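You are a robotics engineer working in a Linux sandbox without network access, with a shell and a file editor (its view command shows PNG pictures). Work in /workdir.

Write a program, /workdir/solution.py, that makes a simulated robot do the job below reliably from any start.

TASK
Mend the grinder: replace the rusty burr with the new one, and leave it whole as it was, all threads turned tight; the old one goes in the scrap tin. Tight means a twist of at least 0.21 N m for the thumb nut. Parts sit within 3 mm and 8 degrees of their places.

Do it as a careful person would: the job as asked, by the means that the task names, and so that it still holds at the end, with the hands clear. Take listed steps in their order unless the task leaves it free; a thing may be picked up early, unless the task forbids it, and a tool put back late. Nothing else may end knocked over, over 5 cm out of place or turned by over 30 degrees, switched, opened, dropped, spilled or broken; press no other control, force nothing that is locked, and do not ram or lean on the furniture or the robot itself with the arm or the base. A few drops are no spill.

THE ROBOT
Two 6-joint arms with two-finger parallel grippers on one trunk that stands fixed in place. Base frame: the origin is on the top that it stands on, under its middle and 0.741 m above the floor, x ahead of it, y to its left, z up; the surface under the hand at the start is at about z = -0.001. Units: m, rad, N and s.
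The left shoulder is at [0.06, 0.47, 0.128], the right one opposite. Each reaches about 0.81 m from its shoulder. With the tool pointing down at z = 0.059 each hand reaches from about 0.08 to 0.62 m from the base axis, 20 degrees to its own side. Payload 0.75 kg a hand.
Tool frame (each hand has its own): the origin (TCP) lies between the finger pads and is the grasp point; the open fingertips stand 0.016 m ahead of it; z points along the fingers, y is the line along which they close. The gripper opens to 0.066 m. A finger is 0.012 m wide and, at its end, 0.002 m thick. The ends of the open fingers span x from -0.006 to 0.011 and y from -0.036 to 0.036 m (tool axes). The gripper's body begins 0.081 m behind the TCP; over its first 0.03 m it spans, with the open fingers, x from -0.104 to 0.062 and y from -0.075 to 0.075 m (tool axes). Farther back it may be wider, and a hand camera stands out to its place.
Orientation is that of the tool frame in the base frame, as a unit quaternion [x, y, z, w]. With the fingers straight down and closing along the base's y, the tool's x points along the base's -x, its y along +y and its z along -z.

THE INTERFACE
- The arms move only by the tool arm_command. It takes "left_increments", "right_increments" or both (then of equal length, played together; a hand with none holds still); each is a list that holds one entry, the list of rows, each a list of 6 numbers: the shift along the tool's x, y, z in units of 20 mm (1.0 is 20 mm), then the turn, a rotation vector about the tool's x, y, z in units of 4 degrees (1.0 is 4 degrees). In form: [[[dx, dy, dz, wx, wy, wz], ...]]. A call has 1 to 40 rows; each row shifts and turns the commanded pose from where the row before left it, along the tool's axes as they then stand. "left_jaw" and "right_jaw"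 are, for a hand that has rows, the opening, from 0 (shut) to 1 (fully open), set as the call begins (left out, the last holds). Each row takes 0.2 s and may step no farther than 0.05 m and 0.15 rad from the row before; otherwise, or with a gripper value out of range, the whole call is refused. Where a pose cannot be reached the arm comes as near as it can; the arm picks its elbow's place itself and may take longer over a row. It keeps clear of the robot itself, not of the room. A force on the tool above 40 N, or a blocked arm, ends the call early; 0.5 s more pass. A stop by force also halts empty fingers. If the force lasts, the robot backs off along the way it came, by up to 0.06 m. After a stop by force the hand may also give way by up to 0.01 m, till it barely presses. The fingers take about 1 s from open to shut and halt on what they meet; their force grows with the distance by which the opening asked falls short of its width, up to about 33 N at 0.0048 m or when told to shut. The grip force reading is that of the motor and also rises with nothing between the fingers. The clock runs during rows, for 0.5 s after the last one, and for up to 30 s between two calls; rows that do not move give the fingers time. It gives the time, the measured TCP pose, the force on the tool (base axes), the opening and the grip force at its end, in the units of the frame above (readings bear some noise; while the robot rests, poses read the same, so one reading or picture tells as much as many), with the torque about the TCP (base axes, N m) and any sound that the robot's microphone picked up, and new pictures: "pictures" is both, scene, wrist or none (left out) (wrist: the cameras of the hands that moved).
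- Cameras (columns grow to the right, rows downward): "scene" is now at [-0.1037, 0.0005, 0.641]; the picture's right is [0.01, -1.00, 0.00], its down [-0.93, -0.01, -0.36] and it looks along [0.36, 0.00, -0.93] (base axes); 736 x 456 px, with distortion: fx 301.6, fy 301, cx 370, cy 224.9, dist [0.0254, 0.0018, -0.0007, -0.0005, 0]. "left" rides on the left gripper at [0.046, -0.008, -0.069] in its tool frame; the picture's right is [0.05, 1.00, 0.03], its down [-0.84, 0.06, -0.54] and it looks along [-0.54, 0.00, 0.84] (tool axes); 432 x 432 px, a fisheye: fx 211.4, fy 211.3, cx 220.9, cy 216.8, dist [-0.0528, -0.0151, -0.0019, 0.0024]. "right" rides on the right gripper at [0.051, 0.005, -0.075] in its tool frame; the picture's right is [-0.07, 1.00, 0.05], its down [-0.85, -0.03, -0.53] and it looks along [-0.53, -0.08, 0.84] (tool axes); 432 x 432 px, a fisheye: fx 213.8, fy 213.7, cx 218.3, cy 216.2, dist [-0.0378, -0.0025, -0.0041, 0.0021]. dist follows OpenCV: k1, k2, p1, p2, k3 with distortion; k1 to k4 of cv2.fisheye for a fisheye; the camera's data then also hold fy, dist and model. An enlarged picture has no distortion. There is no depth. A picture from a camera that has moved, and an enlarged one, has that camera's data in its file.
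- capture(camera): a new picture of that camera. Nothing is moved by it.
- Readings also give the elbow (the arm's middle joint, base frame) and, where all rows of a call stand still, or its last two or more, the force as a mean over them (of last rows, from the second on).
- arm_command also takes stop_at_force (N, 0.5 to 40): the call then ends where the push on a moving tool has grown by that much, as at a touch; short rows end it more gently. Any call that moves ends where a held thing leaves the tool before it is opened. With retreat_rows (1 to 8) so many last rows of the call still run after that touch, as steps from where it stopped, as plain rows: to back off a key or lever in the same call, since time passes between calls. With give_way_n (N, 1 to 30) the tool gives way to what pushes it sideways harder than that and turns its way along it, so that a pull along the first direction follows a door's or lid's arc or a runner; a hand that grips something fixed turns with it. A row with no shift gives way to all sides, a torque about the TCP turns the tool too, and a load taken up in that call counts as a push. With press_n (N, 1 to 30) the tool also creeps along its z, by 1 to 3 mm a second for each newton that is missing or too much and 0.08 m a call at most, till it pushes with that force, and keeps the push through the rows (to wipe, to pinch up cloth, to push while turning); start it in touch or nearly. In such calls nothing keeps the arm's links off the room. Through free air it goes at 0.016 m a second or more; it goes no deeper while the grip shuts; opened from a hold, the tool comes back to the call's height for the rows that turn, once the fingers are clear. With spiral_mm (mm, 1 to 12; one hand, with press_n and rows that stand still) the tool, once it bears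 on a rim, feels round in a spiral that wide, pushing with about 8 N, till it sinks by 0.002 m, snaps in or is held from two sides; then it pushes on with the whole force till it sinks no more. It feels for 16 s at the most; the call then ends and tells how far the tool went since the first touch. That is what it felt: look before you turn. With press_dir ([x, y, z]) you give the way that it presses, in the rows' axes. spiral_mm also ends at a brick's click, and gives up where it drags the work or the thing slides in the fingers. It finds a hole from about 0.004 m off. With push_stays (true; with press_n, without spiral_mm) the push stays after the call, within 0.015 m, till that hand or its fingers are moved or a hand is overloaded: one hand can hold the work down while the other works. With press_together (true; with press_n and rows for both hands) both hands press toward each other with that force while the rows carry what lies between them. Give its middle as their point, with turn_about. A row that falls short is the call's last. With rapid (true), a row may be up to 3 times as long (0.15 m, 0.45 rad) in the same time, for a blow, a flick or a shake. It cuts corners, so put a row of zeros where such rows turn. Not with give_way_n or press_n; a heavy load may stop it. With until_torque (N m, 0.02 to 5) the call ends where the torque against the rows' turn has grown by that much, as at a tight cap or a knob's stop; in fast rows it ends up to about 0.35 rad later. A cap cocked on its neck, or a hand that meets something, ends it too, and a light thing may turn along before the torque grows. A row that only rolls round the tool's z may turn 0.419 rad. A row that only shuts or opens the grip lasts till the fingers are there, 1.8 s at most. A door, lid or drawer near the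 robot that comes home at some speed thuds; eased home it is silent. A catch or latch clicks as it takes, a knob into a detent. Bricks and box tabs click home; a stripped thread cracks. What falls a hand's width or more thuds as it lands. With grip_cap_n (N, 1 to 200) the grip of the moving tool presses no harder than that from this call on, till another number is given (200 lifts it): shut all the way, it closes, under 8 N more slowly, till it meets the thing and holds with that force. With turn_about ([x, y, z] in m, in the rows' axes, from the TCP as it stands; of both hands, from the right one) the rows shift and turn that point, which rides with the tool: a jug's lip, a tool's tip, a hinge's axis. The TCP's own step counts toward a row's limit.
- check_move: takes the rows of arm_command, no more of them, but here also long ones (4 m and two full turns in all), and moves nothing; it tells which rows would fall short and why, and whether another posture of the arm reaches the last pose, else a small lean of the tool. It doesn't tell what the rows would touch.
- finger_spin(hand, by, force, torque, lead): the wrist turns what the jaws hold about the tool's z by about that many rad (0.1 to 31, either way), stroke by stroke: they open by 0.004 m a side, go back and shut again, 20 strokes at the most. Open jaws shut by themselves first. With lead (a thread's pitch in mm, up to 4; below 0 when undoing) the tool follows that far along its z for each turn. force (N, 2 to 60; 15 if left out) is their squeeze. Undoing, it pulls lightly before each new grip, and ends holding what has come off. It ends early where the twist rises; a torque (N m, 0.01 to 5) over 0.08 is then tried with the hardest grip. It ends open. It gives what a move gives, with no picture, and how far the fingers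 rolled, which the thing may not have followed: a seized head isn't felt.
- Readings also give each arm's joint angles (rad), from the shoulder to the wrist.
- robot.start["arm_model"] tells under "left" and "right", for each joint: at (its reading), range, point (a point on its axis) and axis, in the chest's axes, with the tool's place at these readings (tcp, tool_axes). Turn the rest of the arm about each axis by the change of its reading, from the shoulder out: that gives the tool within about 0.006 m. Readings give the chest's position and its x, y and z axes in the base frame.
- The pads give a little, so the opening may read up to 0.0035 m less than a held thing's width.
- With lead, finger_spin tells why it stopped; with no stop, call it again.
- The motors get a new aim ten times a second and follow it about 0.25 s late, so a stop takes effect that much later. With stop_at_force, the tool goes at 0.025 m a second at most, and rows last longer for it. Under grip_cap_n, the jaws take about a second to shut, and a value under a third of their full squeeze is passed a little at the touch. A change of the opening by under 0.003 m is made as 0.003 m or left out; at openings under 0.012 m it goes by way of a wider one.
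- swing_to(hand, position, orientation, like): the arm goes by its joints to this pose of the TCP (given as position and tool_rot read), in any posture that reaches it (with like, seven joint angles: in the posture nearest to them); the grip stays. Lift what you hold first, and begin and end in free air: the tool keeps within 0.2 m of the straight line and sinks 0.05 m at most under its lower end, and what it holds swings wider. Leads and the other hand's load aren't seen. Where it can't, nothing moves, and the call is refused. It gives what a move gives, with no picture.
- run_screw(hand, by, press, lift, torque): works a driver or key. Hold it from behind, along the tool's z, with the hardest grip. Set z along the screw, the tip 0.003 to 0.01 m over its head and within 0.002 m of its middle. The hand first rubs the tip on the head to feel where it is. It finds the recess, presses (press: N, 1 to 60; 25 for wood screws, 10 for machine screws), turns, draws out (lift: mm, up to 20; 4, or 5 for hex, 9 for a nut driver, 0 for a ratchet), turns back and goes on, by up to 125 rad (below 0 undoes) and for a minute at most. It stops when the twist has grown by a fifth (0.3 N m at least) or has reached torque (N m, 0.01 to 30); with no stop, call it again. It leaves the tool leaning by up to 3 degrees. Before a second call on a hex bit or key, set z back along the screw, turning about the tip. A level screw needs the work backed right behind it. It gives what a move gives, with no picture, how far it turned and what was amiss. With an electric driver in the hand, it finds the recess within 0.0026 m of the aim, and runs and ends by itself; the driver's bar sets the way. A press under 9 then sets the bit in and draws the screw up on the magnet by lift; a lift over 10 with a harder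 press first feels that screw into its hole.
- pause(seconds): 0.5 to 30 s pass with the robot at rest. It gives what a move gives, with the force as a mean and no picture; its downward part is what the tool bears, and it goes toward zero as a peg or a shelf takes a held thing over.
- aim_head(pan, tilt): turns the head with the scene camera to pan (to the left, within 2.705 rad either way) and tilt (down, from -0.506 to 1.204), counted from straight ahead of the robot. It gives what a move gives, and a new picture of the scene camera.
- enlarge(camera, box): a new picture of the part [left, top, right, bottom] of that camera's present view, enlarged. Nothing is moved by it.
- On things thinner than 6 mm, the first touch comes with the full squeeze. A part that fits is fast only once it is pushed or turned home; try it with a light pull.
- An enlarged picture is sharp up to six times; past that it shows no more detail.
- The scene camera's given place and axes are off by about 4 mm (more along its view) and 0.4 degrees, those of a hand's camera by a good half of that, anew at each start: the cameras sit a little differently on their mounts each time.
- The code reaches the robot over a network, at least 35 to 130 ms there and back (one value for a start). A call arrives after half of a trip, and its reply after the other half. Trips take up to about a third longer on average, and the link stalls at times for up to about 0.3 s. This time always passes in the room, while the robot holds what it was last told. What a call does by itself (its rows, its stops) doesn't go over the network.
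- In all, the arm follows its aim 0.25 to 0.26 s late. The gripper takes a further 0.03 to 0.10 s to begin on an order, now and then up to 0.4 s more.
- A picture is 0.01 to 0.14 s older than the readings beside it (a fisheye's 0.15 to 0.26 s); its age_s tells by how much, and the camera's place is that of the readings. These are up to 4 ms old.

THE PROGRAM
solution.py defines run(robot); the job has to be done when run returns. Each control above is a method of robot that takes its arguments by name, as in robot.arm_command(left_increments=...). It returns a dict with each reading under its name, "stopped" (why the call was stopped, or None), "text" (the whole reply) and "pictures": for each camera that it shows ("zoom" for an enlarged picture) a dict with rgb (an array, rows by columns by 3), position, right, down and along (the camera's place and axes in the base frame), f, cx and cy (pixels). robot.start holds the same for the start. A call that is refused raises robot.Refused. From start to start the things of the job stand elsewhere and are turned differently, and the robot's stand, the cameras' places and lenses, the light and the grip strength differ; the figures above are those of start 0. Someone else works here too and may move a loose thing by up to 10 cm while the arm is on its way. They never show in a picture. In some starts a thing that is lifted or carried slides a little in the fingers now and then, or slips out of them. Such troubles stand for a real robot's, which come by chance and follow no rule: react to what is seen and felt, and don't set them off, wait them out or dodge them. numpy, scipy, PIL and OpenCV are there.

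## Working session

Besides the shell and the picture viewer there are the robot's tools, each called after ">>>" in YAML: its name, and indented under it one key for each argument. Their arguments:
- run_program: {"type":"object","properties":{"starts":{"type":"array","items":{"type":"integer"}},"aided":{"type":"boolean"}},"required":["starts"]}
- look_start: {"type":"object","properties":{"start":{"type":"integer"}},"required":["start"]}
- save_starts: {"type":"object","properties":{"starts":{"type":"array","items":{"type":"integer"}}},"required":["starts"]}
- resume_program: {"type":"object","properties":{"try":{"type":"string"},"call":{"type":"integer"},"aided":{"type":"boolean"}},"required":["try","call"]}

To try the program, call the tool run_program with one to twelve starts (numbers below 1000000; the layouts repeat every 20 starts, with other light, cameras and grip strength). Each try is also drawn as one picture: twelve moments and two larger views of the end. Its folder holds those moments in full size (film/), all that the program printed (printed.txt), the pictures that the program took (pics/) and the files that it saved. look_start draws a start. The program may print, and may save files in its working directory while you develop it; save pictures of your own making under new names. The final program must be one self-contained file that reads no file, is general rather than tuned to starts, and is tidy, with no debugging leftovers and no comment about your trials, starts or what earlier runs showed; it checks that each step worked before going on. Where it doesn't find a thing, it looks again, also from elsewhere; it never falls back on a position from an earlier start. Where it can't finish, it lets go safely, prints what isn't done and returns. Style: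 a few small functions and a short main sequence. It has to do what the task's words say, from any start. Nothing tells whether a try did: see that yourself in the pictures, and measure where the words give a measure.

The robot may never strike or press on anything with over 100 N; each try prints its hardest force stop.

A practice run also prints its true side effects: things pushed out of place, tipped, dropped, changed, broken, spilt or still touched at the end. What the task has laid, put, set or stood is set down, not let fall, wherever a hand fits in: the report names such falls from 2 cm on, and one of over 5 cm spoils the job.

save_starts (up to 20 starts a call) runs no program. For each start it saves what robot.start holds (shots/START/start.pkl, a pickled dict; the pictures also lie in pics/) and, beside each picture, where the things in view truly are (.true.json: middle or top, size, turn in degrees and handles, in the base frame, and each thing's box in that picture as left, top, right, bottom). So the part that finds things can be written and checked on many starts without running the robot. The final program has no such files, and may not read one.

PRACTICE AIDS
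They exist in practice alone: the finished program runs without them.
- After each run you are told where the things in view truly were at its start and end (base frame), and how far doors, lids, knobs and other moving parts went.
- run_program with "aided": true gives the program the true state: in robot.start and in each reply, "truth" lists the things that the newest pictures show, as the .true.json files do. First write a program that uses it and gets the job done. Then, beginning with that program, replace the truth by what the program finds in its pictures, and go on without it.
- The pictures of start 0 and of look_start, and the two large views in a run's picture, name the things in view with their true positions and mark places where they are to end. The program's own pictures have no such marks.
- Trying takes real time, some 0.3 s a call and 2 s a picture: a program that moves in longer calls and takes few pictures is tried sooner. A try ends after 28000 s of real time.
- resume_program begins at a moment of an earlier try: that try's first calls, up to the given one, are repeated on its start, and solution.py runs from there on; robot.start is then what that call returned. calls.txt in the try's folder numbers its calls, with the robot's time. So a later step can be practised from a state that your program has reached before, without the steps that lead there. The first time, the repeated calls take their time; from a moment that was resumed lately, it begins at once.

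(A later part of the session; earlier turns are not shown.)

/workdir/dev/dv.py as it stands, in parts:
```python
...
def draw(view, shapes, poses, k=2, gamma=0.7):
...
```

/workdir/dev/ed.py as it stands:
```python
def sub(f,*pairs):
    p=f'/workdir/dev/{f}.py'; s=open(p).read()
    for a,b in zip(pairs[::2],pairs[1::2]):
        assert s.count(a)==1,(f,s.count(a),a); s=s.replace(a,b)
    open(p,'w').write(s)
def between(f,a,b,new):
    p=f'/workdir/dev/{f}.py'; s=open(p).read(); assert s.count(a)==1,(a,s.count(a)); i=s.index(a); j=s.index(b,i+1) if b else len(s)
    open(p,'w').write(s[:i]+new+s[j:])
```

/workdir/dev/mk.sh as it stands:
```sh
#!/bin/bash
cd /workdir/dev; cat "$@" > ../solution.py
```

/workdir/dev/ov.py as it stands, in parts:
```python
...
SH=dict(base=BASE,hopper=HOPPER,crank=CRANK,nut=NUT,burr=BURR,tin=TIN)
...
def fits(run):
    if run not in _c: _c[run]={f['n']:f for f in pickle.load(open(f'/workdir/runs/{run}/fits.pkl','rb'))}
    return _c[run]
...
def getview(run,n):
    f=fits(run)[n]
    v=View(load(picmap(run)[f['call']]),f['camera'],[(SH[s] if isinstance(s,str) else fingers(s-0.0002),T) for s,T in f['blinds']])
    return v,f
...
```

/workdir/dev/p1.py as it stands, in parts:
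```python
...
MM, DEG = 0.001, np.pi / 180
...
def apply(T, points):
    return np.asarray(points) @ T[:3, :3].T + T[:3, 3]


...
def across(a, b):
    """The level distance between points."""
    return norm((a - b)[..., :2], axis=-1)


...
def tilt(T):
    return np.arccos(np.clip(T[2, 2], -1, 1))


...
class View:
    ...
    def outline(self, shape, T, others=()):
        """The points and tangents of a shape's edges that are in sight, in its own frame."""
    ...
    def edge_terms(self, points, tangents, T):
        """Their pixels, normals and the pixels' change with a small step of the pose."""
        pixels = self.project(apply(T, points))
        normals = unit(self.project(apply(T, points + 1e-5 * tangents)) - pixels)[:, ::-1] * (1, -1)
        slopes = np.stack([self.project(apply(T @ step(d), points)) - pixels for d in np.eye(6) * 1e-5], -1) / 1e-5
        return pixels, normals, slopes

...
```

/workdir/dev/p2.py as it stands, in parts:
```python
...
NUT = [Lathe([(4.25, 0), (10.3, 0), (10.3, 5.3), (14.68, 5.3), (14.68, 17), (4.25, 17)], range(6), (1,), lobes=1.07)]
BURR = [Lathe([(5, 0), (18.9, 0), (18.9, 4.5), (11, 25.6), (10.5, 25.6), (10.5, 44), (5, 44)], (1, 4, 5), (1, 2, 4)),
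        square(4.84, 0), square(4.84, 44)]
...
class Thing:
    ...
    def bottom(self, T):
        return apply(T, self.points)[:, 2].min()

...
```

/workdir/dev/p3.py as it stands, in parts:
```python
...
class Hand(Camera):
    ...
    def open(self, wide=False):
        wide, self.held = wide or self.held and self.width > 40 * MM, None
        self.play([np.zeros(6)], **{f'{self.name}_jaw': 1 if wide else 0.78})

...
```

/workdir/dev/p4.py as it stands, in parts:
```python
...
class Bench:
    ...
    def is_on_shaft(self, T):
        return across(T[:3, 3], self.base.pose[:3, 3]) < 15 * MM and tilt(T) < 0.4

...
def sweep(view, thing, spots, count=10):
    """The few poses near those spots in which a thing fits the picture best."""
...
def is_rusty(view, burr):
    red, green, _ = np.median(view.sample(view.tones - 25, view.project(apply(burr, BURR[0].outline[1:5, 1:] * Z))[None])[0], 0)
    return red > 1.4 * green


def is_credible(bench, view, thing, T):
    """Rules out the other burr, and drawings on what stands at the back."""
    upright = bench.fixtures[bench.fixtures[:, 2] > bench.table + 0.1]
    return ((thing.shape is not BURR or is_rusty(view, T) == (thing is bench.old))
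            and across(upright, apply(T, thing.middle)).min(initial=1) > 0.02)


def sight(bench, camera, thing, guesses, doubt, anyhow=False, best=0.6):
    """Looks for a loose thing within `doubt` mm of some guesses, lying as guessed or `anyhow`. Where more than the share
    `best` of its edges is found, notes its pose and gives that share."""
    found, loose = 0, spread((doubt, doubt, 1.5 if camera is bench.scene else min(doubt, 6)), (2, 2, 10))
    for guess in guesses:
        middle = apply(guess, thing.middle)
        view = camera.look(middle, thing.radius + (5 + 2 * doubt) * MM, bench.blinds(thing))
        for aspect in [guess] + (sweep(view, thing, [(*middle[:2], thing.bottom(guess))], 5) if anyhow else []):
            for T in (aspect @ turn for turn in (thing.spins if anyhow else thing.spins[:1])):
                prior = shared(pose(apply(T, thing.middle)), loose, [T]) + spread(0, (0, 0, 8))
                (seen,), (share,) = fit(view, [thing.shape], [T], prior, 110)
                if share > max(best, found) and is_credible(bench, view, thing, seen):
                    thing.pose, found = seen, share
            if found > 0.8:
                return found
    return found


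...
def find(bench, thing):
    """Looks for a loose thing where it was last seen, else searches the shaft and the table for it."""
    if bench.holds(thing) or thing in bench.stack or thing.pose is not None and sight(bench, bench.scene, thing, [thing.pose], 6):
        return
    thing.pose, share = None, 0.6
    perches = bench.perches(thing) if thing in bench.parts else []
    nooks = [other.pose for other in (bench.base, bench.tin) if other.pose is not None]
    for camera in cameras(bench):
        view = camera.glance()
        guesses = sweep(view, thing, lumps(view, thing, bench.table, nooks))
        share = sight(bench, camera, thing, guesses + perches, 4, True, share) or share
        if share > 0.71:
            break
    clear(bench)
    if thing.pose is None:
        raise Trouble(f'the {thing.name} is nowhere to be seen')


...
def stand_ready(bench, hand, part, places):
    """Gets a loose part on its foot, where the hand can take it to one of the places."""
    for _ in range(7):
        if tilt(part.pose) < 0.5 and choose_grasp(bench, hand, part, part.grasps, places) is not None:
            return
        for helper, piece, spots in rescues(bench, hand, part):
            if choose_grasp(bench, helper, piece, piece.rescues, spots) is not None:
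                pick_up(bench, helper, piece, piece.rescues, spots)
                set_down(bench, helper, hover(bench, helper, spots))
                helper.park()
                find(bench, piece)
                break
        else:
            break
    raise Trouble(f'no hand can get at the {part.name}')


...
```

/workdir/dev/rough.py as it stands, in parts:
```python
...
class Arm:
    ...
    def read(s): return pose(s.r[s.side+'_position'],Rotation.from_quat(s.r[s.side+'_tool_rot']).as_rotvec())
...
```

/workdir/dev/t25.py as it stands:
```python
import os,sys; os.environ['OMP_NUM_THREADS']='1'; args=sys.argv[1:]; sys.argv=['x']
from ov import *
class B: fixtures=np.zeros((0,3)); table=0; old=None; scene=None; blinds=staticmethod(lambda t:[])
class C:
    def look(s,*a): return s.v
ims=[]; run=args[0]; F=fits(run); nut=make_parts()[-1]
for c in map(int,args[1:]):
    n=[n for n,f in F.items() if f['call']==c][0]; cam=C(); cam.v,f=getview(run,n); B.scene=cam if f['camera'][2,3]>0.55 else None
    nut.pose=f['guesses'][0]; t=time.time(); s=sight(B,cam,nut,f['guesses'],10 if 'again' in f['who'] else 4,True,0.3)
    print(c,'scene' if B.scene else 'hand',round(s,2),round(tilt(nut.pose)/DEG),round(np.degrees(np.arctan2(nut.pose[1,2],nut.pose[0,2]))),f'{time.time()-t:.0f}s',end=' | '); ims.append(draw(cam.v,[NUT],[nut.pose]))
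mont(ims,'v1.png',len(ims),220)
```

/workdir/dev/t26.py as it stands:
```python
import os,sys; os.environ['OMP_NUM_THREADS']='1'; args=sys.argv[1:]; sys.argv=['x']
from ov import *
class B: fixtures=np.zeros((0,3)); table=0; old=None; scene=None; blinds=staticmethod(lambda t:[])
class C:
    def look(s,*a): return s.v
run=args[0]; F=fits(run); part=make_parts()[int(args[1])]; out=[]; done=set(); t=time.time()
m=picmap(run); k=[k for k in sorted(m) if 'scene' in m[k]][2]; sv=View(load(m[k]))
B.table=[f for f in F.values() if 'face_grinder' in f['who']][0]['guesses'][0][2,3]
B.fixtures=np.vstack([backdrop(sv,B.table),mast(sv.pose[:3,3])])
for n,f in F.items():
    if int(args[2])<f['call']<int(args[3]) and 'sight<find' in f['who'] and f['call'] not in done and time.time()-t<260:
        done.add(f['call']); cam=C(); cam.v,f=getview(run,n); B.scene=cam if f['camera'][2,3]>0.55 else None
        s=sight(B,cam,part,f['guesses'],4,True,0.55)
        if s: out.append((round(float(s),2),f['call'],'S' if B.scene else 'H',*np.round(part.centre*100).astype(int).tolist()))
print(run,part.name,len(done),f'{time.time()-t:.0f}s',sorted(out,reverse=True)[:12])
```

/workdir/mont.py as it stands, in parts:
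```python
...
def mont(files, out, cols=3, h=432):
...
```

View /workdir/dev/v1.png

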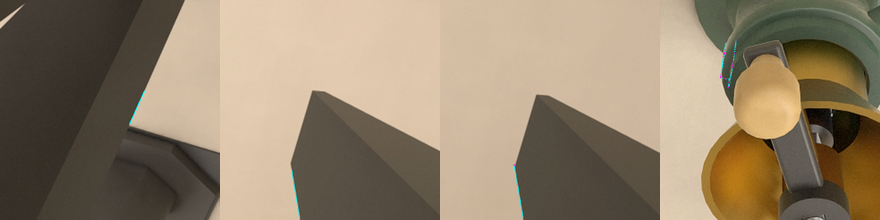

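```bash
cd /workdir/dev && cat > t27.py <<'EOF'
import os,sys; os.environ['OMP_NUM_THREADS']='1'; args=sys.argv[1:]; sys.argv=['x']
from ov import *
import collections
res=collections.defaultdict(list)
for run in sorted(os.listdir('/workdir/runs')):
    if not run.startswith(tuple(args)) or not os.path.exists(f'/workdir/runs/{run}/fits.pkl'): continue
    F=fits(run); best={}
    for n,f in F.items():
        if f['who'].startswith('sight') and f['shares'][0]>0.6 and f['shares'][0]>best.get(f['call'],(0,0))[0]: best[f['call']]=(f['shares'][0],n)
    for c,(s,n) in best.items():
        try: v,f=getview(run,n)
        except Exception as e: continue
        sh=SH[f['names'][0]]; T=f['poses'][0]
        a=len(v.outline(sh,T)[0]); v.blinds=[]; b=len(v.outline(sh,T)[0])
        res[f['names'][0],f['who'],'S' if f['camera'][2,3]>0.55 else 'H'].append((round(a/b,2),round(float(s),2),run[:3]+run[9:],c))
for k in sorted(res):
    r=res[k]; print(k,len(r),'vis',sorted(r)[:3],'share',sorted(x[1] for x in r)[:5], np.median([x[1] for x in r]))
EOF
timeout 550 python3 t27.py 032 033
```

```text
('burr', 'sight<find<mount', 'H') 7 vis [(0.67, 0.9, '03345', 333), (0.72, 0.93, '03245', 340), (1.0, 0.73, '03218', 534)] share [0.73, 0.73, 0.83, 0.9, 0.93] 0.9
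('burr', 'sight<find<mount', 'S') 47 vis [(0.44, 0.71, '03272', 323), (0.45, 0.63, '03216', 546), (0.45, 0.63, '03338', 517)] share [0.6, 0.62, 0.62, 0.62, 0.63] 0.73
('burr', 'sight<find<scrap', 'S') 28 vis [(0.9, 0.8, '03214', 279), (1.0, 0.76, '03214', 728), (1.0, 0.78, '03234', 704)] share [0.76, 0.78, 0.78, 0.78, 0.79] 0.82
('burr', 'sight<look_again<pick_up', 'H') 58 vis [(0.94, 0.79, '03240', 427), (0.96, 0.84, '03240', 424), (1.0, 0.7, '03218', 554)] share [0.7, 0.73, 0.74, 0.75, 0.75] 0.81
('burr', 'sight<look_again<set_down', 'H') 24 vis [(1.0, 0.77, '03345', 301), (1.0, 0.78, '03272', 311), (1.0, 0.78, '03338', 507)] share [0.77, 0.78, 0.78, 0.79, 0.79] 0.815
('crank', 'sight<find<mount', 'S') 23 vis [(1.0, 0.74, '03214', 513), (1.0, 0.74, '03234', 480), (1.0, 0.84, '03255', 498)] share [0.74, 0.74, 0.84, 0.85, 0.85] 0.88
('crank', 'sight<find<prepare', 'S') 24 vis [(1.0, 0.73, '03214', 344), (1.0, 0.75, '03394', 310), (1.0, 0.77, '03234', 311)] share [0.73, 0.75, 0.77, 0.8, 0.81] 0.865
('crank', 'sight<look_again<pick_up', 'H') 46 vis [(1.0, 0.91, '03214', 521), (1.0, 0.91, '03396', 753), (1.0, 0.92, '03214', 518)] share [0.91, 0.91, 0.92, 0.92, 0.92] 0.955
('crank', 'sight<look_again<set_down', 'H') 24 vis [(1.0, 0.9, '03394', 175), (1.0, 0.9, '03397', 352), (1.0, 0.91, '03238', 354)] share [0.9, 0.9, 0.91, 0.91, 0.91] 0.94
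('hopper', 'sight<find<lay_aside', 'S') 2 vis [(0.93, 0.96, '03255', 199), (0.93, 0.97, '03310', 201)] share [0.96, 0.97] 0.965
('hopper', 'sight<find<mount', 'H') 4 vis [(1.0, 0.61, '03394', 678), (1.0, 0.65, '03394', 1034), (1.0, 0.66, '03394', 893)] share [0.61, 0.65, 0.66, 0.71] 0.655
('hopper', 'sight<find<mount', 'S') 27 vis [(1.0, 0.89, '03394', 428), (1.0, 0.93, '03223', 403), (1.0, 0.94, '03255', 417)] share [0.89, 0.93, 0.94, 0.95, 0.95] 0.97
('hopper', 'sight<find<prepare', 'S') 24 vis [(1.0, 0.93, '03223', 310), (1.0, 0.94, '03255', 329), (1.0, 0.95, '03245', 310)] share [0.93, 0.94, 0.95, 0.96, 0.96] 0.965
('hopper', 'sight<look_again<pick_up', 'H') 54 vis [(0.92, 0.91, '03245', 531), (0.95, 0.98, '03345', 435), (0.96, 0.97, '03234', 410)] share [0.84, 0.87, 0.88, 0.9, 0.91] 0.96
('hopper', 'sight<look_again<set_down', 'H') 24 vis [(0.99, 0.96, '03223', 227), (0.99, 0.97, '03345', 229), (0.99, 0.98, '03245', 233)] share [0.91, 0.91, 0.93, 0.93, 0.93] 0.96
('nut', 'sight<find<mount', 'H') 5 vis [(0.43, 1.0, '03310', 1208), (1.0, 0.61, '03310', 1133), (1.0, 0.62, '03310', 999)] share [0.61, 0.62, 0.63, 0.64, 1.0] 0.63
('nut', 'sight<find<mount', 'S') 33 vis [(1.0, 0.68, '03245', 664), (1.0, 0.71, '03345', 574), (1.0, 0.75, '03255', 565)] share [0.68, 0.71, 0.75, 0.78, 0.79] 0.86
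('nut', 'sight<find<prepare', 'S') 24 vis [(1.0, 0.69, '03245', 312), (1.0, 0.71, '03345', 307), (1.0, 0.77, '03255', 331)] share [0.69, 0.71, 0.77, 0.78, 0.79] 0.83
('nut', 'sight<find<stand_ready', 'S') 2 vis [(1.0, 0.72, '03310', 746), (1.0, 0.78, '03310', 807)] share [0.72, 0.78] 0.75
('nut', 'sight<look_again<pick_up', 'H') 57 vis [(1.0, 0.71, '03396', 822), (1.0, 0.71, '03398', 780), (1.0, 0.72, '0336', 796)] share [0.71, 0.71, 0.72, 0.72, 0.73] 0.8
('nut', 'sight<look_again<set_down', 'H') 26 vis [(1.0, 0.72, '03218', 315), (1.0, 0.74, '03338', 325), (1.0, 0.74, '03396', 358)] share [0.72, 0.74, 0.74, 0.75, 0.76] 0.785
('tin', 'sight<find<scrap', 'S') 102 vis [(1.0, 0.6, '03216', 473), (1.0, 0.6, '03239', 217), (1.0, 0.61, '03316', 455)] share [0.6, 0.6, 0.61, 0.62, 0.62] 0.96
('tin', 'sight<look_again<scrap', 'H') 24 vis [(0.76, 0.83, '03357', 478), (0.77, 0.81, '03255', 297), (0.78, 0.68, '03376', 489)] share [0.68, 0.75, 0.76, 0.76, 0.77] 0.83
```

```bash
cd /workdir/dev && cat > e.py <<'EOF'
from ed import sub
sub('p4',
'''def is_credible(bench, view, thing, T):
    """Rules out the other burr, and drawings on what stands at the back."""
    upright = bench.fixtures[bench.fixtures[:, 2] > bench.table + 0.1]
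    return ((thing.shape is not BURR or is_rusty(view, T) == (thing is bench.old))
            and across(upright, apply(T, thing.middle)).min(initial=1) > 0.02)
''',
'''def is_credible(bench, view, thing, T):
    """Rules out the other burr, and drawings on what stands at the back."""
    upright = bench.fixtures[bench.fixtures[:, 2] > bench.table + 0.1]
    return ((thing.shape is not BURR or is_rusty(view, T) == (thing is bench.old))
            and across(upright, apply(T, thing.middle)).min(initial=1) > 0.02)


def exposure(view, shape, T):
    """The share of a shape's outline that nothing else hides."""
    clear_view = copy(view)
    clear_view.blinds = []
    return len(view.outline(shape, T)[0]) / max(len(clear_view.outline(shape, T)[0]), 1)
''',
'''        for aspect in [guess] + (sweep(view, thing, [(*middle[:2], thing.bottom(guess))], 5) if anyhow else []):
''',
'''        spots = [(*middle[:2], thing.bottom(guess))] if anyhow and not bench.is_on_shaft(guess) else []
        for aspect in [guess, *sweep(view, thing, spots, 5)]:
''',
'''                if share > max(best, found) and is_credible(bench, view, thing, seen):
''',
'''                if anyhow and share > best:
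                    share *= min(exposure(view, thing.shape, seen) / 0.8, 1)
                if share > max(best, found) and is_credible(bench, view, thing, seen):
''',
'''        if share > 0.71:
''','''        if share > 0.74:
''',
'''    for _ in range(7):
        try:
''','''    for _ in range(9):
        try:
''')
EOF
python3 e.py; sed -i 's/blinds=staticmethod(lambda t:\[\])/blinds=staticmethod(lambda t:[]); is_on_shaft=staticmethod(lambda T:T[2,3]>0.06)/' t25.py t26.py; cat dv.py | head -20
(python3 t26.py 033_start10 4 1084 1221 & python3 t26.py 030_start81 3 556 668; wait)
```

```text
import json, sys, glob, pickle, time
sys.path.insert(0,'/workdir'); sys.path.insert(0,'/workdir/dev')
for _f in ('p1','p2','p3','p4'):
    try: exec(open(f'/workdir/dev/{_f}.py').read())
    except FileNotFoundError: pass
from PIL import Image
from mont import mont
np.set_printoptions(precision=4, suppress=True, linewidth=160)
def load(path):
    path=path.replace('.png','')
    d=json.load(open(path+'.json')); d['rgb']=np.array(Image.open(path+'.png').convert('RGB')); return d
def pic(run,n,start='*'):
    return load(glob.glob(f'/workdir/runs/{run:03d}_start{start}/pics/{n:03d}_*.png')[0])
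def draw(view, shapes, poses, k=2, gamma=0.7):
    im=cv2.resize(np.uint8(255*(view.rgb/255.)**gamma),None,fx=k,fy=k,interpolation=cv2.INTER_CUBIC)
    px,nr,_=joint_terms(view,outlines(view,shapes,poses),poses)
    if len(px):
        off,w=view.edge_offsets(px,nr,2)
        for p,o,ww in zip(px,off,w):
            q=(p+0.5)*k-0.5
030_start81 crank 68 54s [(0.67, 616, 'H', -26, 25, 1), (0.55, 660, 'H', 15, -11, 17), (0.55, 620, 'H', 20, -13, 16)]
033_start10 thumb nut 60 106s [(0.85, 1162, 'H', 1, -20, 1), (0.84, 1164, 'H', 1, -20, 1), (0.8, 1139, 'H', 1, -20, 1), (0.8, 1137, 'H', 1, -20, 1), (0.8, 1135, 'H', 1, -20, 1), (0.79, 1133, 'H', 1, -20, 1), (0.71, 1094, 'S', 0, -20, 1), (0.71, 1093, 'S', 0, -20, 1), (0.67, 1176, 'H', 12, 12, 1), (0.61, 1166, 'H', 23, 0, 1), (0.61, 1149, 'H', 46, 16, 1), (0.61, 1141, 'H', 20, 16, 1)]
```

```bash
cd /workdir/dev && ./mk.sh p1.py p2.py p3.py p4.py log.py && python3 -c "import ast;ast.parse(open('/workdir/solution.py').read())"
```

```text
(no output)
```

>>> run_program:
  starts: [10,94,18,45,99,100,101,102,103,104,105,106]

```text
start 10: the program ran to its end; ended at 3671 s after 2024 calls; force stops 0; side effects: none; picture: runs/034_start10/film.png
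truly, at the start (base frame, m): new burr middle [0.149, -0.279, 0.02], turned 21.0 degrees; brass hopper middle [0.172, -0.039, 0.112], turned -91.0 degrees; grinder handle middle [0.172, -0.074, 0.167], turned -91.0 degrees; thumb nut middle [0.172, -0.039, 0.174], turned -135.0 degrees; rusty burr middle [0.172, -0.039, 0.095], turned -91.0 degrees; scrap tin top [0.148, 0.155, 0.002], turned -90.0 degrees; leaflet middle [0.389, -0.281, 0.131], turned -95.0 degrees
truly, at the end (base frame, m): new burr middle [0.172, -0.039, 0.095], turned -2.0 degrees; brass hopper middle [0.173, -0.04, 0.112], turned -93.0 degrees; grinder handle middle [0.171, -0.074, 0.166], turned -90.0 degrees; thumb nut middle [-0.001, -0.06, 0.007], turned -72.0 degrees; rusty burr middle [0.148, 0.15, 0.024], turned -79.0 degrees; scrap tin top [0.148, 0.155, 0.002], turned -90.0 degrees; leaflet middle [0.389, -0.281, 0.131], turned -95.0 degrees
[c82] Trouble: the thumb nut slipped out of the fingers.
[c537] Trouble: the thumb nut is not where it should be.
[c570] Trouble: no hand can get at the thumb nut.
[c600] Trouble: no hand can get at the thumb nut.
[c632] Trouble: no hand can get at the thumb nut.
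[c725] Trouble: the thumb nut is not where it should be.
[c809] Trouble: the thumb nut is not where it should be.
[c842] Trouble: no hand can get at the thumb nut.
[c934] Trouble: the thumb nut is not where it should be.
[c1578] Trouble: the thumb nut is not where it should be.
[c1716] Trouble: the thumb nut is not where it should be.
[c1797] Trouble: the thumb nut is not where it should be.
[c1877] Trouble: the thumb nut is not where it should be.
[c2008] Trouble: no hand can get at the thumb nut.
[c2012] Trouble: no hand can get at the thumb nut.
[c2016] Trouble: no hand can get at the thumb nut.
[c2020] Trouble: no hand can get at the thumb nut.
[c2024] Trouble: no hand can get at the thumb nut.
Not done: put on the thumb nut; tighten the thumb nut; check that the rusty burr is still in the scrap tin.
real 4612s cpu 1836s

start 94: the program ran to its end; ended at 983 s after 679 calls; force stops 0; side effects: none; picture: runs/034_start94/film.png
truly, at the start (base frame, m): new burr middle [0.143, -0.249, 0.016], turned -13.0 degrees; brass hopper middle [0.162, -0.098, 0.108], turned -85.0 degrees; grinder handle middle [0.164, -0.131, 0.165], turned -85.0 degrees; thumb nut middle [0.162, -0.098, 0.167], turned -85.0 degrees; rusty burr middle [0.162, -0.098, 0.091], turned -85.0 degrees; scrap tin top [0.023, 0.179, -0.002], turned -35.0 degrees; leaflet middle [0.439, -0.213, 0.126], turned -102.0 degrees
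truly, at the end (base frame, m): new burr middle [0.161, -0.097, 0.091], turned 5.0 degrees; brass hopper middle [0.162, -0.097, 0.108], turned -86.0 degrees; grinder handle middle [0.163, -0.131, 0.165], turned -88.0 degrees; thumb nut middle [0.162, -0.098, 0.167], turned 166.0 degrees; rusty burr middle [0.027, 0.166, 0.02], turned -101.0 degrees; scrap tin top [0.023, 0.179, -0.002], turned -35.0 degrees; leaflet middle [0.439, -0.213, 0.126], turned -102.0 degrees
The grinder is mended.
real 1129s cpu 95s

start 18: the program ran to its end; ended at 1700 s after 1207 calls; force stops 0; side effects: none; picture: runs/034_start18/film.png
truly, at the start (base frame, m): new burr middle [0.412, -0.168, 0.021], turned 45.0 degrees; brass hopper middle [0.348, -0.03, 0.113], turned -86.0 degrees; grinder handle middle [0.35, -0.064, 0.17], turned -86.0 degrees; thumb nut middle [0.348, -0.03, 0.172], turned -86.0 degrees; rusty burr middle [0.348, -0.03, 0.096], turned -86.0 degrees; scrap tin top [0.228, 0.162, 0.003], turned -125.0 degrees; leaflet middle [0.578, -0.178, 0.131], turned -95.0 degrees
truly, at the end (base frame, m): new burr middle [0.348, -0.03, 0.096], turned 91.0 degrees; brass hopper middle [0.349, -0.029, 0.113], turned -86.0 degrees; grinder handle middle [0.35, -0.064, 0.17], turned -87.0 degrees; thumb nut middle [0.348, -0.03, 0.172], turned -58.0 degrees; rusty burr middle [0.235, 0.152, 0.025], turned -80.0 degrees; scrap tin top [0.228, 0.162, 0.003], turned -125.0 degrees; scrap tin middle [0.228, 0.162, 0.013], turned -125.0 degrees
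[c776] Trouble: the crank slipped out of the fingers.
The grinder is mended.
real 1830s cpu 271s

start 45: the program ran to its end; ended at 991 s after 688 calls; force stops 0; side effects: none; picture: runs/034_start45/film.png
truly, at the start (base frame, m): new burr middle [0.24, -0.139, 0.018], turned -174.0 degrees; brass hopper middle [0.18, -0.082, 0.11], turned -89.0 degrees; grinder handle middle [0.18, -0.116, 0.167], turned -89.0 degrees; thumb nut middle [0.18, -0.082, 0.169], turned -89.0 degrees; rusty burr middle [0.18, -0.082, 0.093], turned -89.0 degrees; scrap tin top [0.079, 0.203, 0.0], turned -53.0 degrees; leaflet middle [0.479, -0.264, 0.128], turned -90.0 degrees
truly, at the end (base frame, m): new burr middle [0.18, -0.082, 0.093], turned -89.0 degrees; brass hopper middle [0.18, -0.082, 0.11], turned -90.0 degrees; grinder handle middle [0.18, -0.115, 0.167], turned -91.0 degrees; thumb nut middle [0.18, -0.082, 0.169], turned -154.0 degrees; rusty burr middle [0.083, 0.201, 0.022], turned -97.0 degrees; scrap tin top [0.079, 0.203, 0.0], turned -53.0 degrees; leaflet middle [0.479, -0.264, 0.128], turned -90.0 degrees
The grinder is mended.
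real 1193s cpu 105s

start 99: the program ran to its end; ended at 1029 s after 673 calls; force stops 0; side effects: none; picture: runs/034_start99/film.png
truly, at the start (base frame, m): new burr middle [0.252, -0.204, 0.015], turned 130.0 degrees; brass hopper middle [0.344, -0.057, 0.107], turned -95.0 degrees; grinder handle middle [0.341, -0.091, 0.162], turned -95.0 degrees; thumb nut middle [0.344, -0.057, 0.169], turned -165.0 degrees; rusty burr middle [0.344, -0.057, 0.09], turned -95.0 degrees; scrap tin top [0.233, 0.223, -0.003], turned -131.0 degrees; leaflet middle [0.516, -0.315, 0.126], turned -87.0 degrees; scrap tin middle [0.233, 0.223, 0.007], turned -131.0 degrees
truly, at the end (base frame, m): new burr middle [0.345, -0.056, 0.09], turned 175.0 degrees; brass hopper middle [0.345, -0.056, 0.107], turned -96.0 degrees; grinder handle middle [0.34, -0.09, 0.164], turned -97.0 degrees; thumb nut middle [0.344, -0.057, 0.166], turned 136.0 degrees; rusty burr middle [0.231, 0.218, 0.019], turned -100.0 degrees; scrap tin top [0.233, 0.223, -0.003], turned -131.0 degrees; leaflet middle [0.516, -0.315, 0.126], turned -87.0 degrees; scrap tin middle [0.233, 0.223, 0.007], turned -131.0 degrees
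The grinder is mended.
real 1258s cpu 128s

start 100: the program ran to its end; ended at 1230 s after 789 calls; force stops 0; side effects: none; picture: runs/034_start100/film.png
truly, at the start (base frame, m): new burr middle [0.245, -0.106, 0.021], turned -53.0 degrees; brass hopper middle [0.181, 0.019, 0.113], turned -87.0 degrees; grinder handle middle [0.183, -0.014, 0.169], turned -87.0 degrees; thumb nut middle [0.181, 0.019, 0.173], turned 83.0 degrees; rusty burr middle [0.181, 0.019, 0.096], turned -87.0 degrees; scrap tin top [0.112, 0.29, 0.003], turned -56.0 degrees; scrap tin middle [0.112, 0.29, 0.013], turned -56.0 degrees; leaflet middle [0.478, -0.184, 0.132], turned -101.0 degrees
truly, at the end (base frame, m): new burr middle [0.181, 0.02, 0.096], turned 2.0 degrees; brass hopper middle [0.182, 0.02, 0.113], turned -89.0 degrees; grinder handle middle [0.182, -0.014, 0.17], turned -89.0 degrees; thumb nut middle [0.181, 0.019, 0.173], turned 27.0 degrees; rusty burr middle [0.112, 0.287, 0.025], turned -99.0 degrees; scrap tin top [0.112, 0.29, 0.003], turned -56.0 degrees; scrap tin middle [0.112, 0.29, 0.013], turned -56.0 degrees; leaflet middle [0.478, -0.184, 0.132], turned -101.0 degrees
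[c195] Trouble: the hopper slipped out of the fingers.
[c292] Trouble: the rusty burr slipped out of the fingers.
[c635] Trouble: the thumb nut slipped out of the fingers.
The grinder is mended.
real 1608s cpu 257s

start 101: the program ran to its end; ended at 998 s after 675 calls; force stops 0; side effects: none; picture: runs/034_start101/film.png
truly, at the start (base frame, m): new burr middle [0.084, -0.23, 0.022], turned 156.0 degrees; brass hopper middle [0.172, -0.098, 0.114], turned -90.0 degrees; grinder handle middle [0.172, -0.132, 0.17], turned -90.0 degrees; thumb nut middle [0.172, -0.098, 0.174], turned 143.0 degrees; rusty burr middle [0.172, -0.098, 0.097], turned -90.0 degrees; scrap tin top [0.118, 0.096, 0.004], turned -91.0 degrees; leaflet middle [0.401, -0.227, 0.133], turned -95.0 degrees
truly, at the end (base frame, m): new burr middle [0.172, -0.097, 0.097], turned 179.0 degrees; brass hopper middle [0.172, -0.097, 0.114], turned -92.0 degrees; grinder handle middle [0.171, -0.131, 0.171], turned -93.0 degrees; thumb nut middle [0.172, -0.098, 0.173], turned 26.0 degrees; rusty burr middle [0.119, 0.092, 0.026], turned -97.0 degrees; scrap tin top [0.118, 0.096, 0.004], turned -91.0 degrees; leaflet middle [0.401, -0.227, 0.133], turned -95.0 degrees
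The grinder is mended.
real 1170s cpu 106s

start 102: the program ran to its end; ended at 1039 s after 695 calls; force stops 0; side effects: none; picture: runs/034_start102/film.png
truly, at the start (base frame, m): new burr middle [0.142, -0.187, 0.021], turned 61.0 degrees; brass hopper middle [0.168, -0.074, 0.113], turned -89.0 degrees; grinder handle middle [0.168, -0.107, 0.17], turned -89.0 degrees; thumb nut middle [0.168, -0.074, 0.172], turned -89.0 degrees; rusty burr middle [0.168, -0.074, 0.096], turned -89.0 degrees; scrap tin top [0.103, 0.155, 0.003], turned -85.0 degrees; leaflet middle [0.468, -0.273, 0.131], turned -93.0 degrees
truly, at the end (base frame, m): new burr middle [0.168, -0.074, 0.096], turned 92.0 degrees; brass hopper middle [0.168, -0.073, 0.113], turned -89.0 degrees; grinder handle middle [0.167, -0.107, 0.17], turned -91.0 degrees; thumb nut middle [0.168, -0.074, 0.172], turned -168.0 degrees; rusty burr middle [0.099, 0.152, 0.025], turned -83.0 degrees; scrap tin top [0.103, 0.155, 0.003], turned -85.0 degrees; leaflet middle [0.468, -0.273, 0.131], turned -93.0 degrees
The grinder is mended.
real 1251s cpu 123s

start 103: the program ran to its end; ended at 1027 s after 697 calls; force stops 0; side effects: none; picture: runs/034_start103/film.png
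truly, at the start (base frame, m): new burr middle [0.193, -0.205, 0.02], turned 174.0 degrees; brass hopper middle [0.229, -0.115, 0.112], turned -84.0 degrees; grinder handle middle [0.232, -0.149, 0.168], turned -84.0 degrees; thumb nut middle [0.229, -0.115, 0.173], turned -70.0 degrees; rusty burr middle [0.229, -0.115, 0.095], turned -84.0 degrees; scrap tin top [0.197, 0.171, 0.002], turned -71.0 degrees; leaflet middle [0.493, -0.244, 0.131], turned -96.0 degrees
truly, at the end (base frame, m): new burr middle [0.229, -0.115, 0.095], turned -174.0 degrees; brass hopper middle [0.229, -0.115, 0.112], turned -83.0 degrees; grinder handle middle [0.231, -0.148, 0.169], turned -86.0 degrees; thumb nut middle [0.229, -0.115, 0.172], turned -59.0 degrees; rusty burr middle [0.2, 0.159, 0.024], turned -80.0 degrees; scrap tin top [0.197, 0.171, 0.002], turned -71.0 degrees; leaflet middle [0.493, -0.244, 0.131], turned -96.0 degrees; scrap tin middle [0.197, 0.171, 0.012], turned -71.0 degrees
[c549] Trouble: the thumb nut is not where it should be.
The grinder is mended.
real 1247s cpu 132s

start 104: the program ran to its end; ended at 952 s after 682 calls; force stops 0; side effects: none; picture: runs/034_start104/film.png
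truly, at the start (base frame, m): new burr middle [0.135, -0.167, 0.022], turned 141.0 degrees; brass hopper middle [0.216, -0.067, 0.114], turned -84.0 degrees; grinder handle middle [0.219, -0.101, 0.171], turned -84.0 degrees; thumb nut middle [0.216, -0.067, 0.173], turned -84.0 degrees; rusty burr middle [0.216, -0.067, 0.097], turned -84.0 degrees; scrap tin top [0.303, 0.194, 0.004], turned -121.0 degrees; leaflet middle [0.442, -0.202, 0.132], turned -79.0 degrees; scrap tin middle [0.303, 0.194, 0.014], turned -121.0 degrees
truly, at the end (base frame, m): new burr middle [0.216, -0.067, 0.097], turned 95.0 degrees; brass hopper middle [0.216, -0.067, 0.114], turned -86.0 degrees; grinder handle middle [0.218, -0.101, 0.171], turned -87.0 degrees; thumb nut middle [0.216, -0.067, 0.173], turned 77.0 degrees; rusty burr middle [0.313, 0.181, 0.026], turned -61.0 degrees; scrap tin top [0.303, 0.194, 0.004], turned -121.0 degrees; leaflet middle [0.442, -0.202, 0.132], turned -79.0 degrees; scrap tin middle [0.303, 0.194, 0.014], turned -121.0 degrees
The grinder is mended.
real 1110s cpu 110s

start 105: the program ran to its end; ended at 1097 s after 741 calls; force stops 0; side effects: none; picture: runs/034_start105/film.png
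truly, at the start (base frame, m): new burr middle [0.24, -0.139, 0.018], turned -174.0 degrees; brass hopper middle [0.18, -0.082, 0.11], turned -89.0 degrees; grinder handle middle [0.18, -0.116, 0.167], turned -89.0 degrees; thumb nut middle [0.18, -0.082, 0.169], turned -89.0 degrees; rusty burr middle [0.18, -0.082, 0.093], turned -89.0 degrees; scrap tin top [0.079, 0.203, 0.0], turned -53.0 degrees; leaflet middle [0.479, -0.264, 0.128], turned -90.0 degrees
truly, at the end (base frame, m): new burr middle [0.18, -0.082, 0.093], turned -89.0 degrees; brass hopper middle [0.181, -0.082, 0.11], turned -90.0 degrees; grinder handle middle [0.18, -0.115, 0.167], turned -91.0 degrees; thumb nut middle [0.18, -0.082, 0.169], turned 163.0 degrees; rusty burr middle [0.083, 0.201, 0.022], turned -97.0 degrees; scrap tin top [0.079, 0.203, 0.0], turned -53.0 degrees; leaflet middle [0.479, -0.264, 0.128], turned -90.0 degrees
[c486] Trouble: the crank is not where it should be.
The grinder is mended.
real 1396s cpu 210s

start 106: the program ran to its end; ended at 1566 s after 1236 calls; force stops 0; side effects: none; picture: runs/034_start106/film.png
truly, at the start (base frame, m): new burr middle [0.298, -0.115, 0.02], turned -39.0 degrees; brass hopper middle [0.376, -0.045, 0.112], turned -95.0 degrees; grinder handle middle [0.373, -0.079, 0.167], turned -95.0 degrees; thumb nut middle [0.376, -0.045, 0.174], turned 126.0 degrees; rusty burr middle [0.376, -0.045, 0.095], turned -95.0 degrees; scrap tin top [0.35, 0.134, 0.002], turned -91.0 degrees; scrap tin middle [0.35, 0.134, 0.012], turned -91.0 degrees
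truly, at the end (base frame, m): new burr middle [0.376, -0.045, 0.095], turned -7.0 degrees; brass hopper middle [0.377, -0.044, 0.112], turned -96.0 degrees; grinder handle middle [0.372, -0.078, 0.169], turned -97.0 degrees; thumb nut middle [0.376, -0.045, 0.172], turned -114.0 degrees; rusty burr middle [0.354, 0.132, 0.024], turned -80.0 degrees; scrap tin top [0.35, 0.134, 0.002], turned -91.0 degrees; leaflet middle [0.635, -0.378, 0.131], turned -85.0 degrees
The grinder is mended.
real 1617s cpu 154s
```

```bash
cd /workdir/dev && cat lg.py; grep -n "TROUBLE" ../runs/034_start10/dev.log | head -30; python3 - <<'EOF'
import sys; sys.argv=['x']
from ov import *
run='034_start10'; F=fits(run); best={}
for n,f in F.items():
    if f['who'].startswith('sight') and f['names']==['nut'] and f['shares'][0]>best.get(f['call'],(0,0))[0]: best[f['call']]=(f['shares'][0],n)
for c,(s,n) in best.items():
    f=F[n]
    if s>0.62 or 'again' in f['who']: print(c,n,f['who'][6:],'S' if f['camera'][2,3]>0.55 else 'H',round(s,2),np.round(f['poses'][0][:3,3]*1000),round(tilt(f['poses'][0])/DEG))
EOF
```

```text
import sys,re,glob
run=sys.argv[1]; a=int(sys.argv[2]); b=int(sys.argv[3]); pat=sys.argv[4] if len(sys.argv)>4 else ''
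f=glob.glob(f'/workdir/runs/{run}*/dev.log')[0]; c=0
for l in open(f):
    m=re.search(r'\bc(\d+)',l)
    if m and 'TRUE' not in l: c=int(m.group(1))
    if a<=c<=b and ('TRUE' not in l or pat=='TRUE') and (pat=='TRUE' or re.search(pat,l)):
        l=l.strip().replace('play<','').replace('fit_grinder<','')
        if l.startswith('FIT'):
            parts=re.findall(r'(\S+) (\d\.\d\d) (\([^)]*\))',l)
            l=' '.join(l.split()[:3])+' '+' '.join(f'{n} {q}'+(p if i in (0,len(parts)-1) else '') for i,(n,q,p) in enumerate(parts))
        else: l=re.sub(r'\) [HP]\(',lambda m:m.group(0),l)
        if len(sys.argv)>5: l=re.sub(r' \([^)]*\) (?=[HP]\()',' ',l)
        print(l[:210])
101:TROUBLE c82 the thumb nut slipped out of the fingers
2518:TROUBLE c537 the thumb nut is not where it should be
2835:TROUBLE c570 no hand can get at the thumb nut
3149:TROUBLE c600 no hand can get at the thumb nut
3492:TROUBLE c632 no hand can get at the thumb nut
3853:TROUBLE c725 the thumb nut is not where it should be
4192:TROUBLE c809 the thumb nut is not where it should be
4513:TROUBLE c842 no hand can get at the thumb nut
4896:TROUBLE c934 the thumb nut is not where it should be
8108:TROUBLE c1578 the thumb nut is not where it should be
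9442:TROUBLE c1716 the thumb nut is not where it should be
10249:TROUBLE c1797 the thumb nut is not where it should be
11055:TROUBLE c1877 the thumb nut is not where it should be
12359:TROUBLE c2008 no hand can get at the thumb nut
12361:TROUBLE c2012 no hand can get at the thumb nut
12363:TROUBLE c2016 no hand can get at the thumb nut
12365:TROUBLE c2020 no hand can get at the thumb nut
12367:TROUBLE c2024 no hand can get at the thumb nut
120 496 find<lay_aside H 1.0 [331. 172.  14.] 93
163 846 find<lay_aside H 0.63 [ 16. -51.  17.] 90
165 867 find<lay_aside H 0.7 [237. -14.   8.] 89
167 895 find<lay_aside H 0.68 [234. -11.  12.] 87
171 936 find<lay_aside H 0.71 [217.   2.  14.] 90
173 966 find<lay_aside H 0.71 [236.  -8.  12.] 87
175 983 find<lay_aside H 0.66 [138. 549.  17.] 88
415 1640 find<prepare H 0.66 [  96. -196.   14.] 180
419 1690 find<prepare H 0.72 [  96. -195.   13.] 180
441 1885 find<prepare H 0.73 [197. 149.   9.] 96
443 1900 find<prepare H 1.0 [298. -15.  14.] 92
449 1965 find<prepare H 0.92 [280.  16.  16.] 106
451 1992 find<prepare H 0.97 [498. 145.  14.] 92
453 2016 find<prepare H 0.95 [498. 144.  14.] 92
463 2060 find<prepare H 0.79 [ -50. -234.   13.] 90
467 2100 find<prepare H 0.8 [ -48. -235.   12.] 90
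537 2115 look_again<pick_up H 0.22 [-101. -263.   15.] 91
553 2343 find<prepare S 0.63 [  96. -187.   15.] 95
561 2395 find<prepare H 0.79 [ 226. -208.   15.] 92
563 2425 find<prepare H 0.79 [ 226. -210.   16.] 92
565 2435 find<prepare H 0.81 [ 223. -222.   16.] 92
591 2702 find<prepare H 0.79 [ 225. -208.   16.] 92
593 2726 find<prepare H 0.79 [ 225. -210.   16.] 92
595 2743 find<prepare H 0.83 [ 223. -221.   16.] 92
621 3015 find<prepare H 0.8 [ 225. -211.   15.] 92
623 3039 find<prepare H 0.79 [ 225. -211.   16.] 92
627 3078 find<prepare H 0.84 [ 223. -221.   16.] 92
645 3292 find<prepare S 0.62 [  93. -183.   15.] 96
653 3345 find<prepare H 0.84 [ 225. -210.   17.] 92
725 3371 look_again<pick_up H 0.1 [ 189. -141.   25.] 90
732 3396 find<prepare S 0.78 [ -60. -203.   13.] 78
733 3420 find<prepare S 0.79 [ -61. -201.   13.] 78
736 3487 find<prepare S 0.73 [ -60. -233.   15.] 101
809 3636 look_again<pick_up H 0.45 [ -29. -181.   25.] 91
820 3738 find<prepare S 0.66 [  95. -186.   15.] 96
833 3919 find<prepare H 0.79 [ 227. -209.   15.] 92
835 3949 find<prepare H 0.79 [ 227. -210.   16.] 92
837 3963 find<prepare H 0.8 [ 225. -218.   16.] 92
863 4229 find<prepare H 0.8 [ 226. -211.   16.] 92
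865 4253 find<prepare H 0.8 [ 226. -213.   15.] 92
934 4266 look_again<pick_up H 0.19 [ 295. -196.   20.] 90
963 4608 find<prepare H 0.73 [  95. -196.   13.] 180
965 4632 find<prepare H 0.67 [  98. -201.   -4.] 0
985 4799 find<prepare H 0.68 [ -25. -213.   -3.] 1
987 4826 find<prepare H 0.68 [ -26. -215.   -4.] 1
991 4878 find<prepare H 0.68 [207. 150.  11.] 84
993 4898 find<prepare H 0.67 [207. 143.  12.] 84
995 4919 find<prepare H 0.67 [ -26. -215.   -4.] 1
1001 4995 find<prepare H 0.68 [ -26. -215.   -4.] 1
1021 5132 find<prepare H 0.7 [ 10. -59.  -1.] 1
1023 5171 find<prepare H 0.71 [  9. -58.  -3.] 1
1027 5214 find<prepare H 0.64 [131. 578.  14.] 88
1029 5243 find<prepare H 0.72 [  9. -58.  -3.] 1
1491 6318 find<mount H 0.69 [198. 151.  10.] 96
1497 6389 find<mount H 0.91 [282.  19.  18.] 105
1499 6406 find<mount H 1.0 [494. 149.  14.] 93
1503 6454 find<mount H 1.0 [495. 149.  14.] 93
1507 6495 find<mount H 0.91 [282.  18.  16.] 106
1517 6540 find<mount H 0.75 [  3. -57.  -4.] 0
1519 6550 find<mount H 0.77 [  4. -58.  -2.] 0
1533 6728 find<mount H 0.64 [122. 587.  14.] 88
1559 6933 find<mount H 0.84 [296. 142.  17.] 105
1561 6940 find<mount H 0.63 [ 424. -438.   12.] 90
1578 7022 look_again<pick_up H 0.26 [209. 178.   5.] 89
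1616 7498 find<mount H 0.97 [285.   1.  14.] 92
1632 7606 find<mount H 0.7 [197. 149.   9.] 96
1638 7662 find<mount H 0.95 [489. 150.  15.] 93
1640 7686 find<mount H 0.97 [295.  -9.  14.] 92
1642 7710 find<mount H 0.96 [295.  -9.  14.] 92
1644 7738 find<mount H 1.0 [ 342. -171.   14.] 92
1646 7766 find<mount H 0.97 [494. 147.  14.] 93
1695 8176 find<mount H 0.81 [297. 143.  17.] 105
1699 8204 find<mount H 0.63 [ 426. -437.   13.] 91
1716 8288 look_again<pick_up H 0.25 [209. 166.   9.] 90
1766 8819 find<mount H 0.75 [197. 146.  10.] 96
1774 8902 find<mount H 0.96 [295.  -9.  14.] 92
1778 8954 find<mount H 1.0 [491. 150.  14.] 93
1782 9002 find<mount H 1.0 [492. 150.  14.] 93
1797 9068 look_again<pick_up H 0.26 [187. 112.   7.] 90
1848 9615 find<mount H 0.75 [197. 145.   9.] 96
1856 9694 find<mount H 1.0 [ 339. -165.   14.] 92
1858 9722 find<mount H 1.0 [492. 147.  14.] 93
1862 9778 find<mount H 0.95 [494. 146.  14.] 93
1864 9798 find<mount H 0.95 [294. -10.  14.] 92
1877 9837 look_again<pick_up H 0.25 [186. 112.   8.] 90
1938 10487 find<mount H 1.0 [492. 147.  14.] 93
1940 10522 find<mount H 1.0 [ 339. -162.   14.] 92
1942 10538 find<mount H 0.97 [295. -12.  14.] 92
1944 10562 find<mount H 0.96 [295. -12.  14.] 92
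1954 10604 find<mount H 0.76 [  3. -56.  -3.] 0
1956 10625 find<mount H 0.74 [  3. -56.  -3.] 0
1994 10980 find<mount H 0.66 [ 424. -438.   13.] 90
2009 11082 find<mount S 0.71 [  2. -56.  -4.] 0
2013 11083 find<mount S 0.68 [  2. -56.  -4.] 0
2017 11084 find<mount S 0.71 [  2. -56.  -4.] 0
2021 11085 find<mount S 0.7 [  2. -56.  -4.] 0
```

View /workdir/runs/034_start10/film.png

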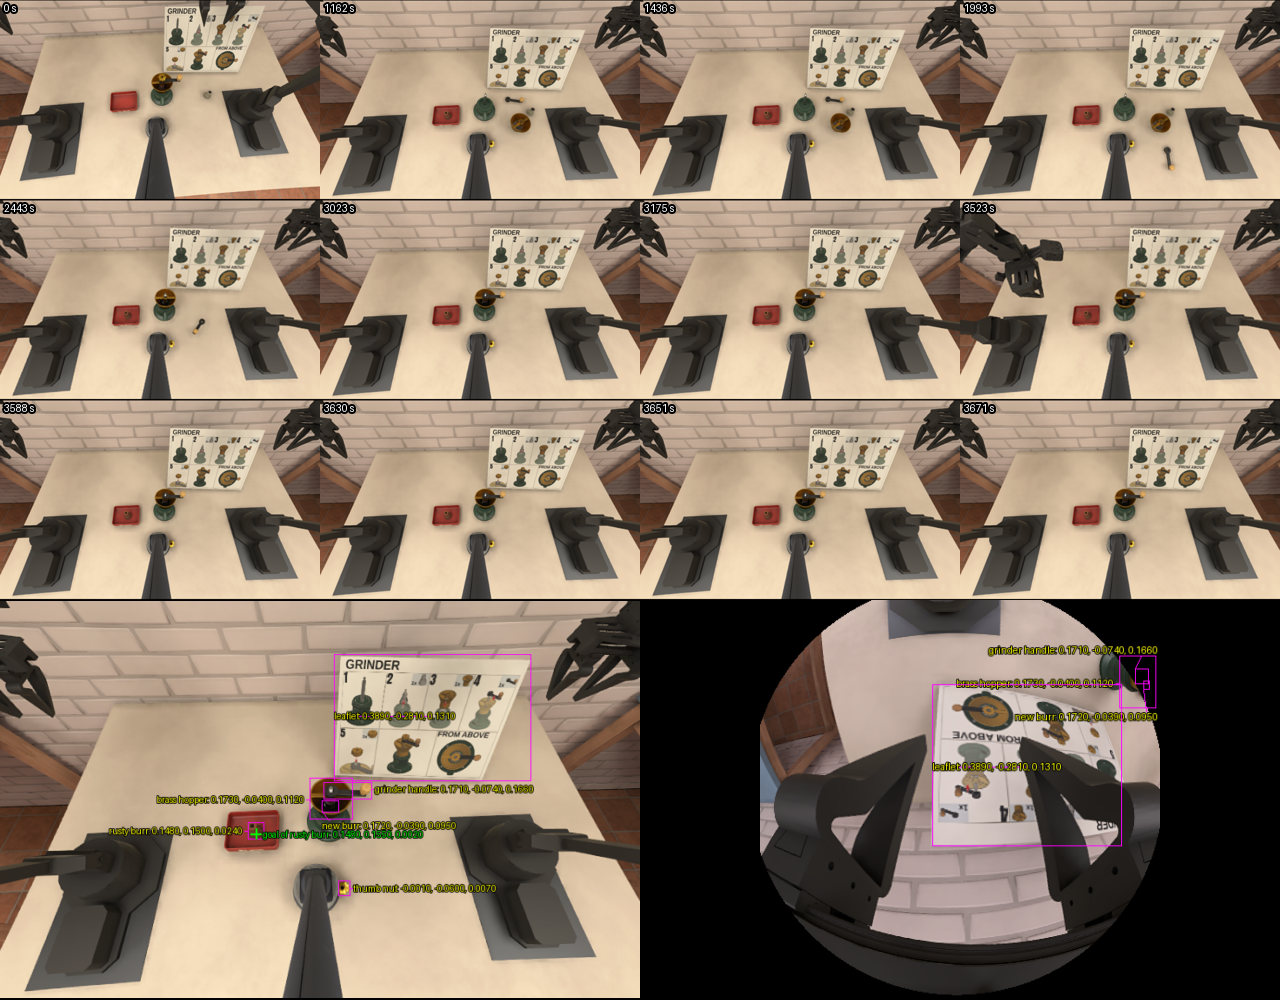

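```bash
cd /workdir/dev && python3 - <<'EOF'
import sys; sys.argv=['x']
from ov import *
run='034_start10'; ims=[]
for n in (6550,5243,11082,2435,3420,1690,4608,4799):
    v,f=getview(run,n); ims.append(draw(v,[NUT],f['poses']))
    _,nr,_=v.edge_terms(*v.outline(NUT,f['poses'][0]),f['poses'][0]); print(n,round(np.linalg.eigvalsh(nr.T@nr)[0]/len(nr),3))
mont(ims,'v1.png',4,260)
EOF
```

```text
6550 0.367
5243 0.377
11082 0.487
2435 0.04
3420 0.047
1690 0.325
4608 0.309
4799 0.307
```

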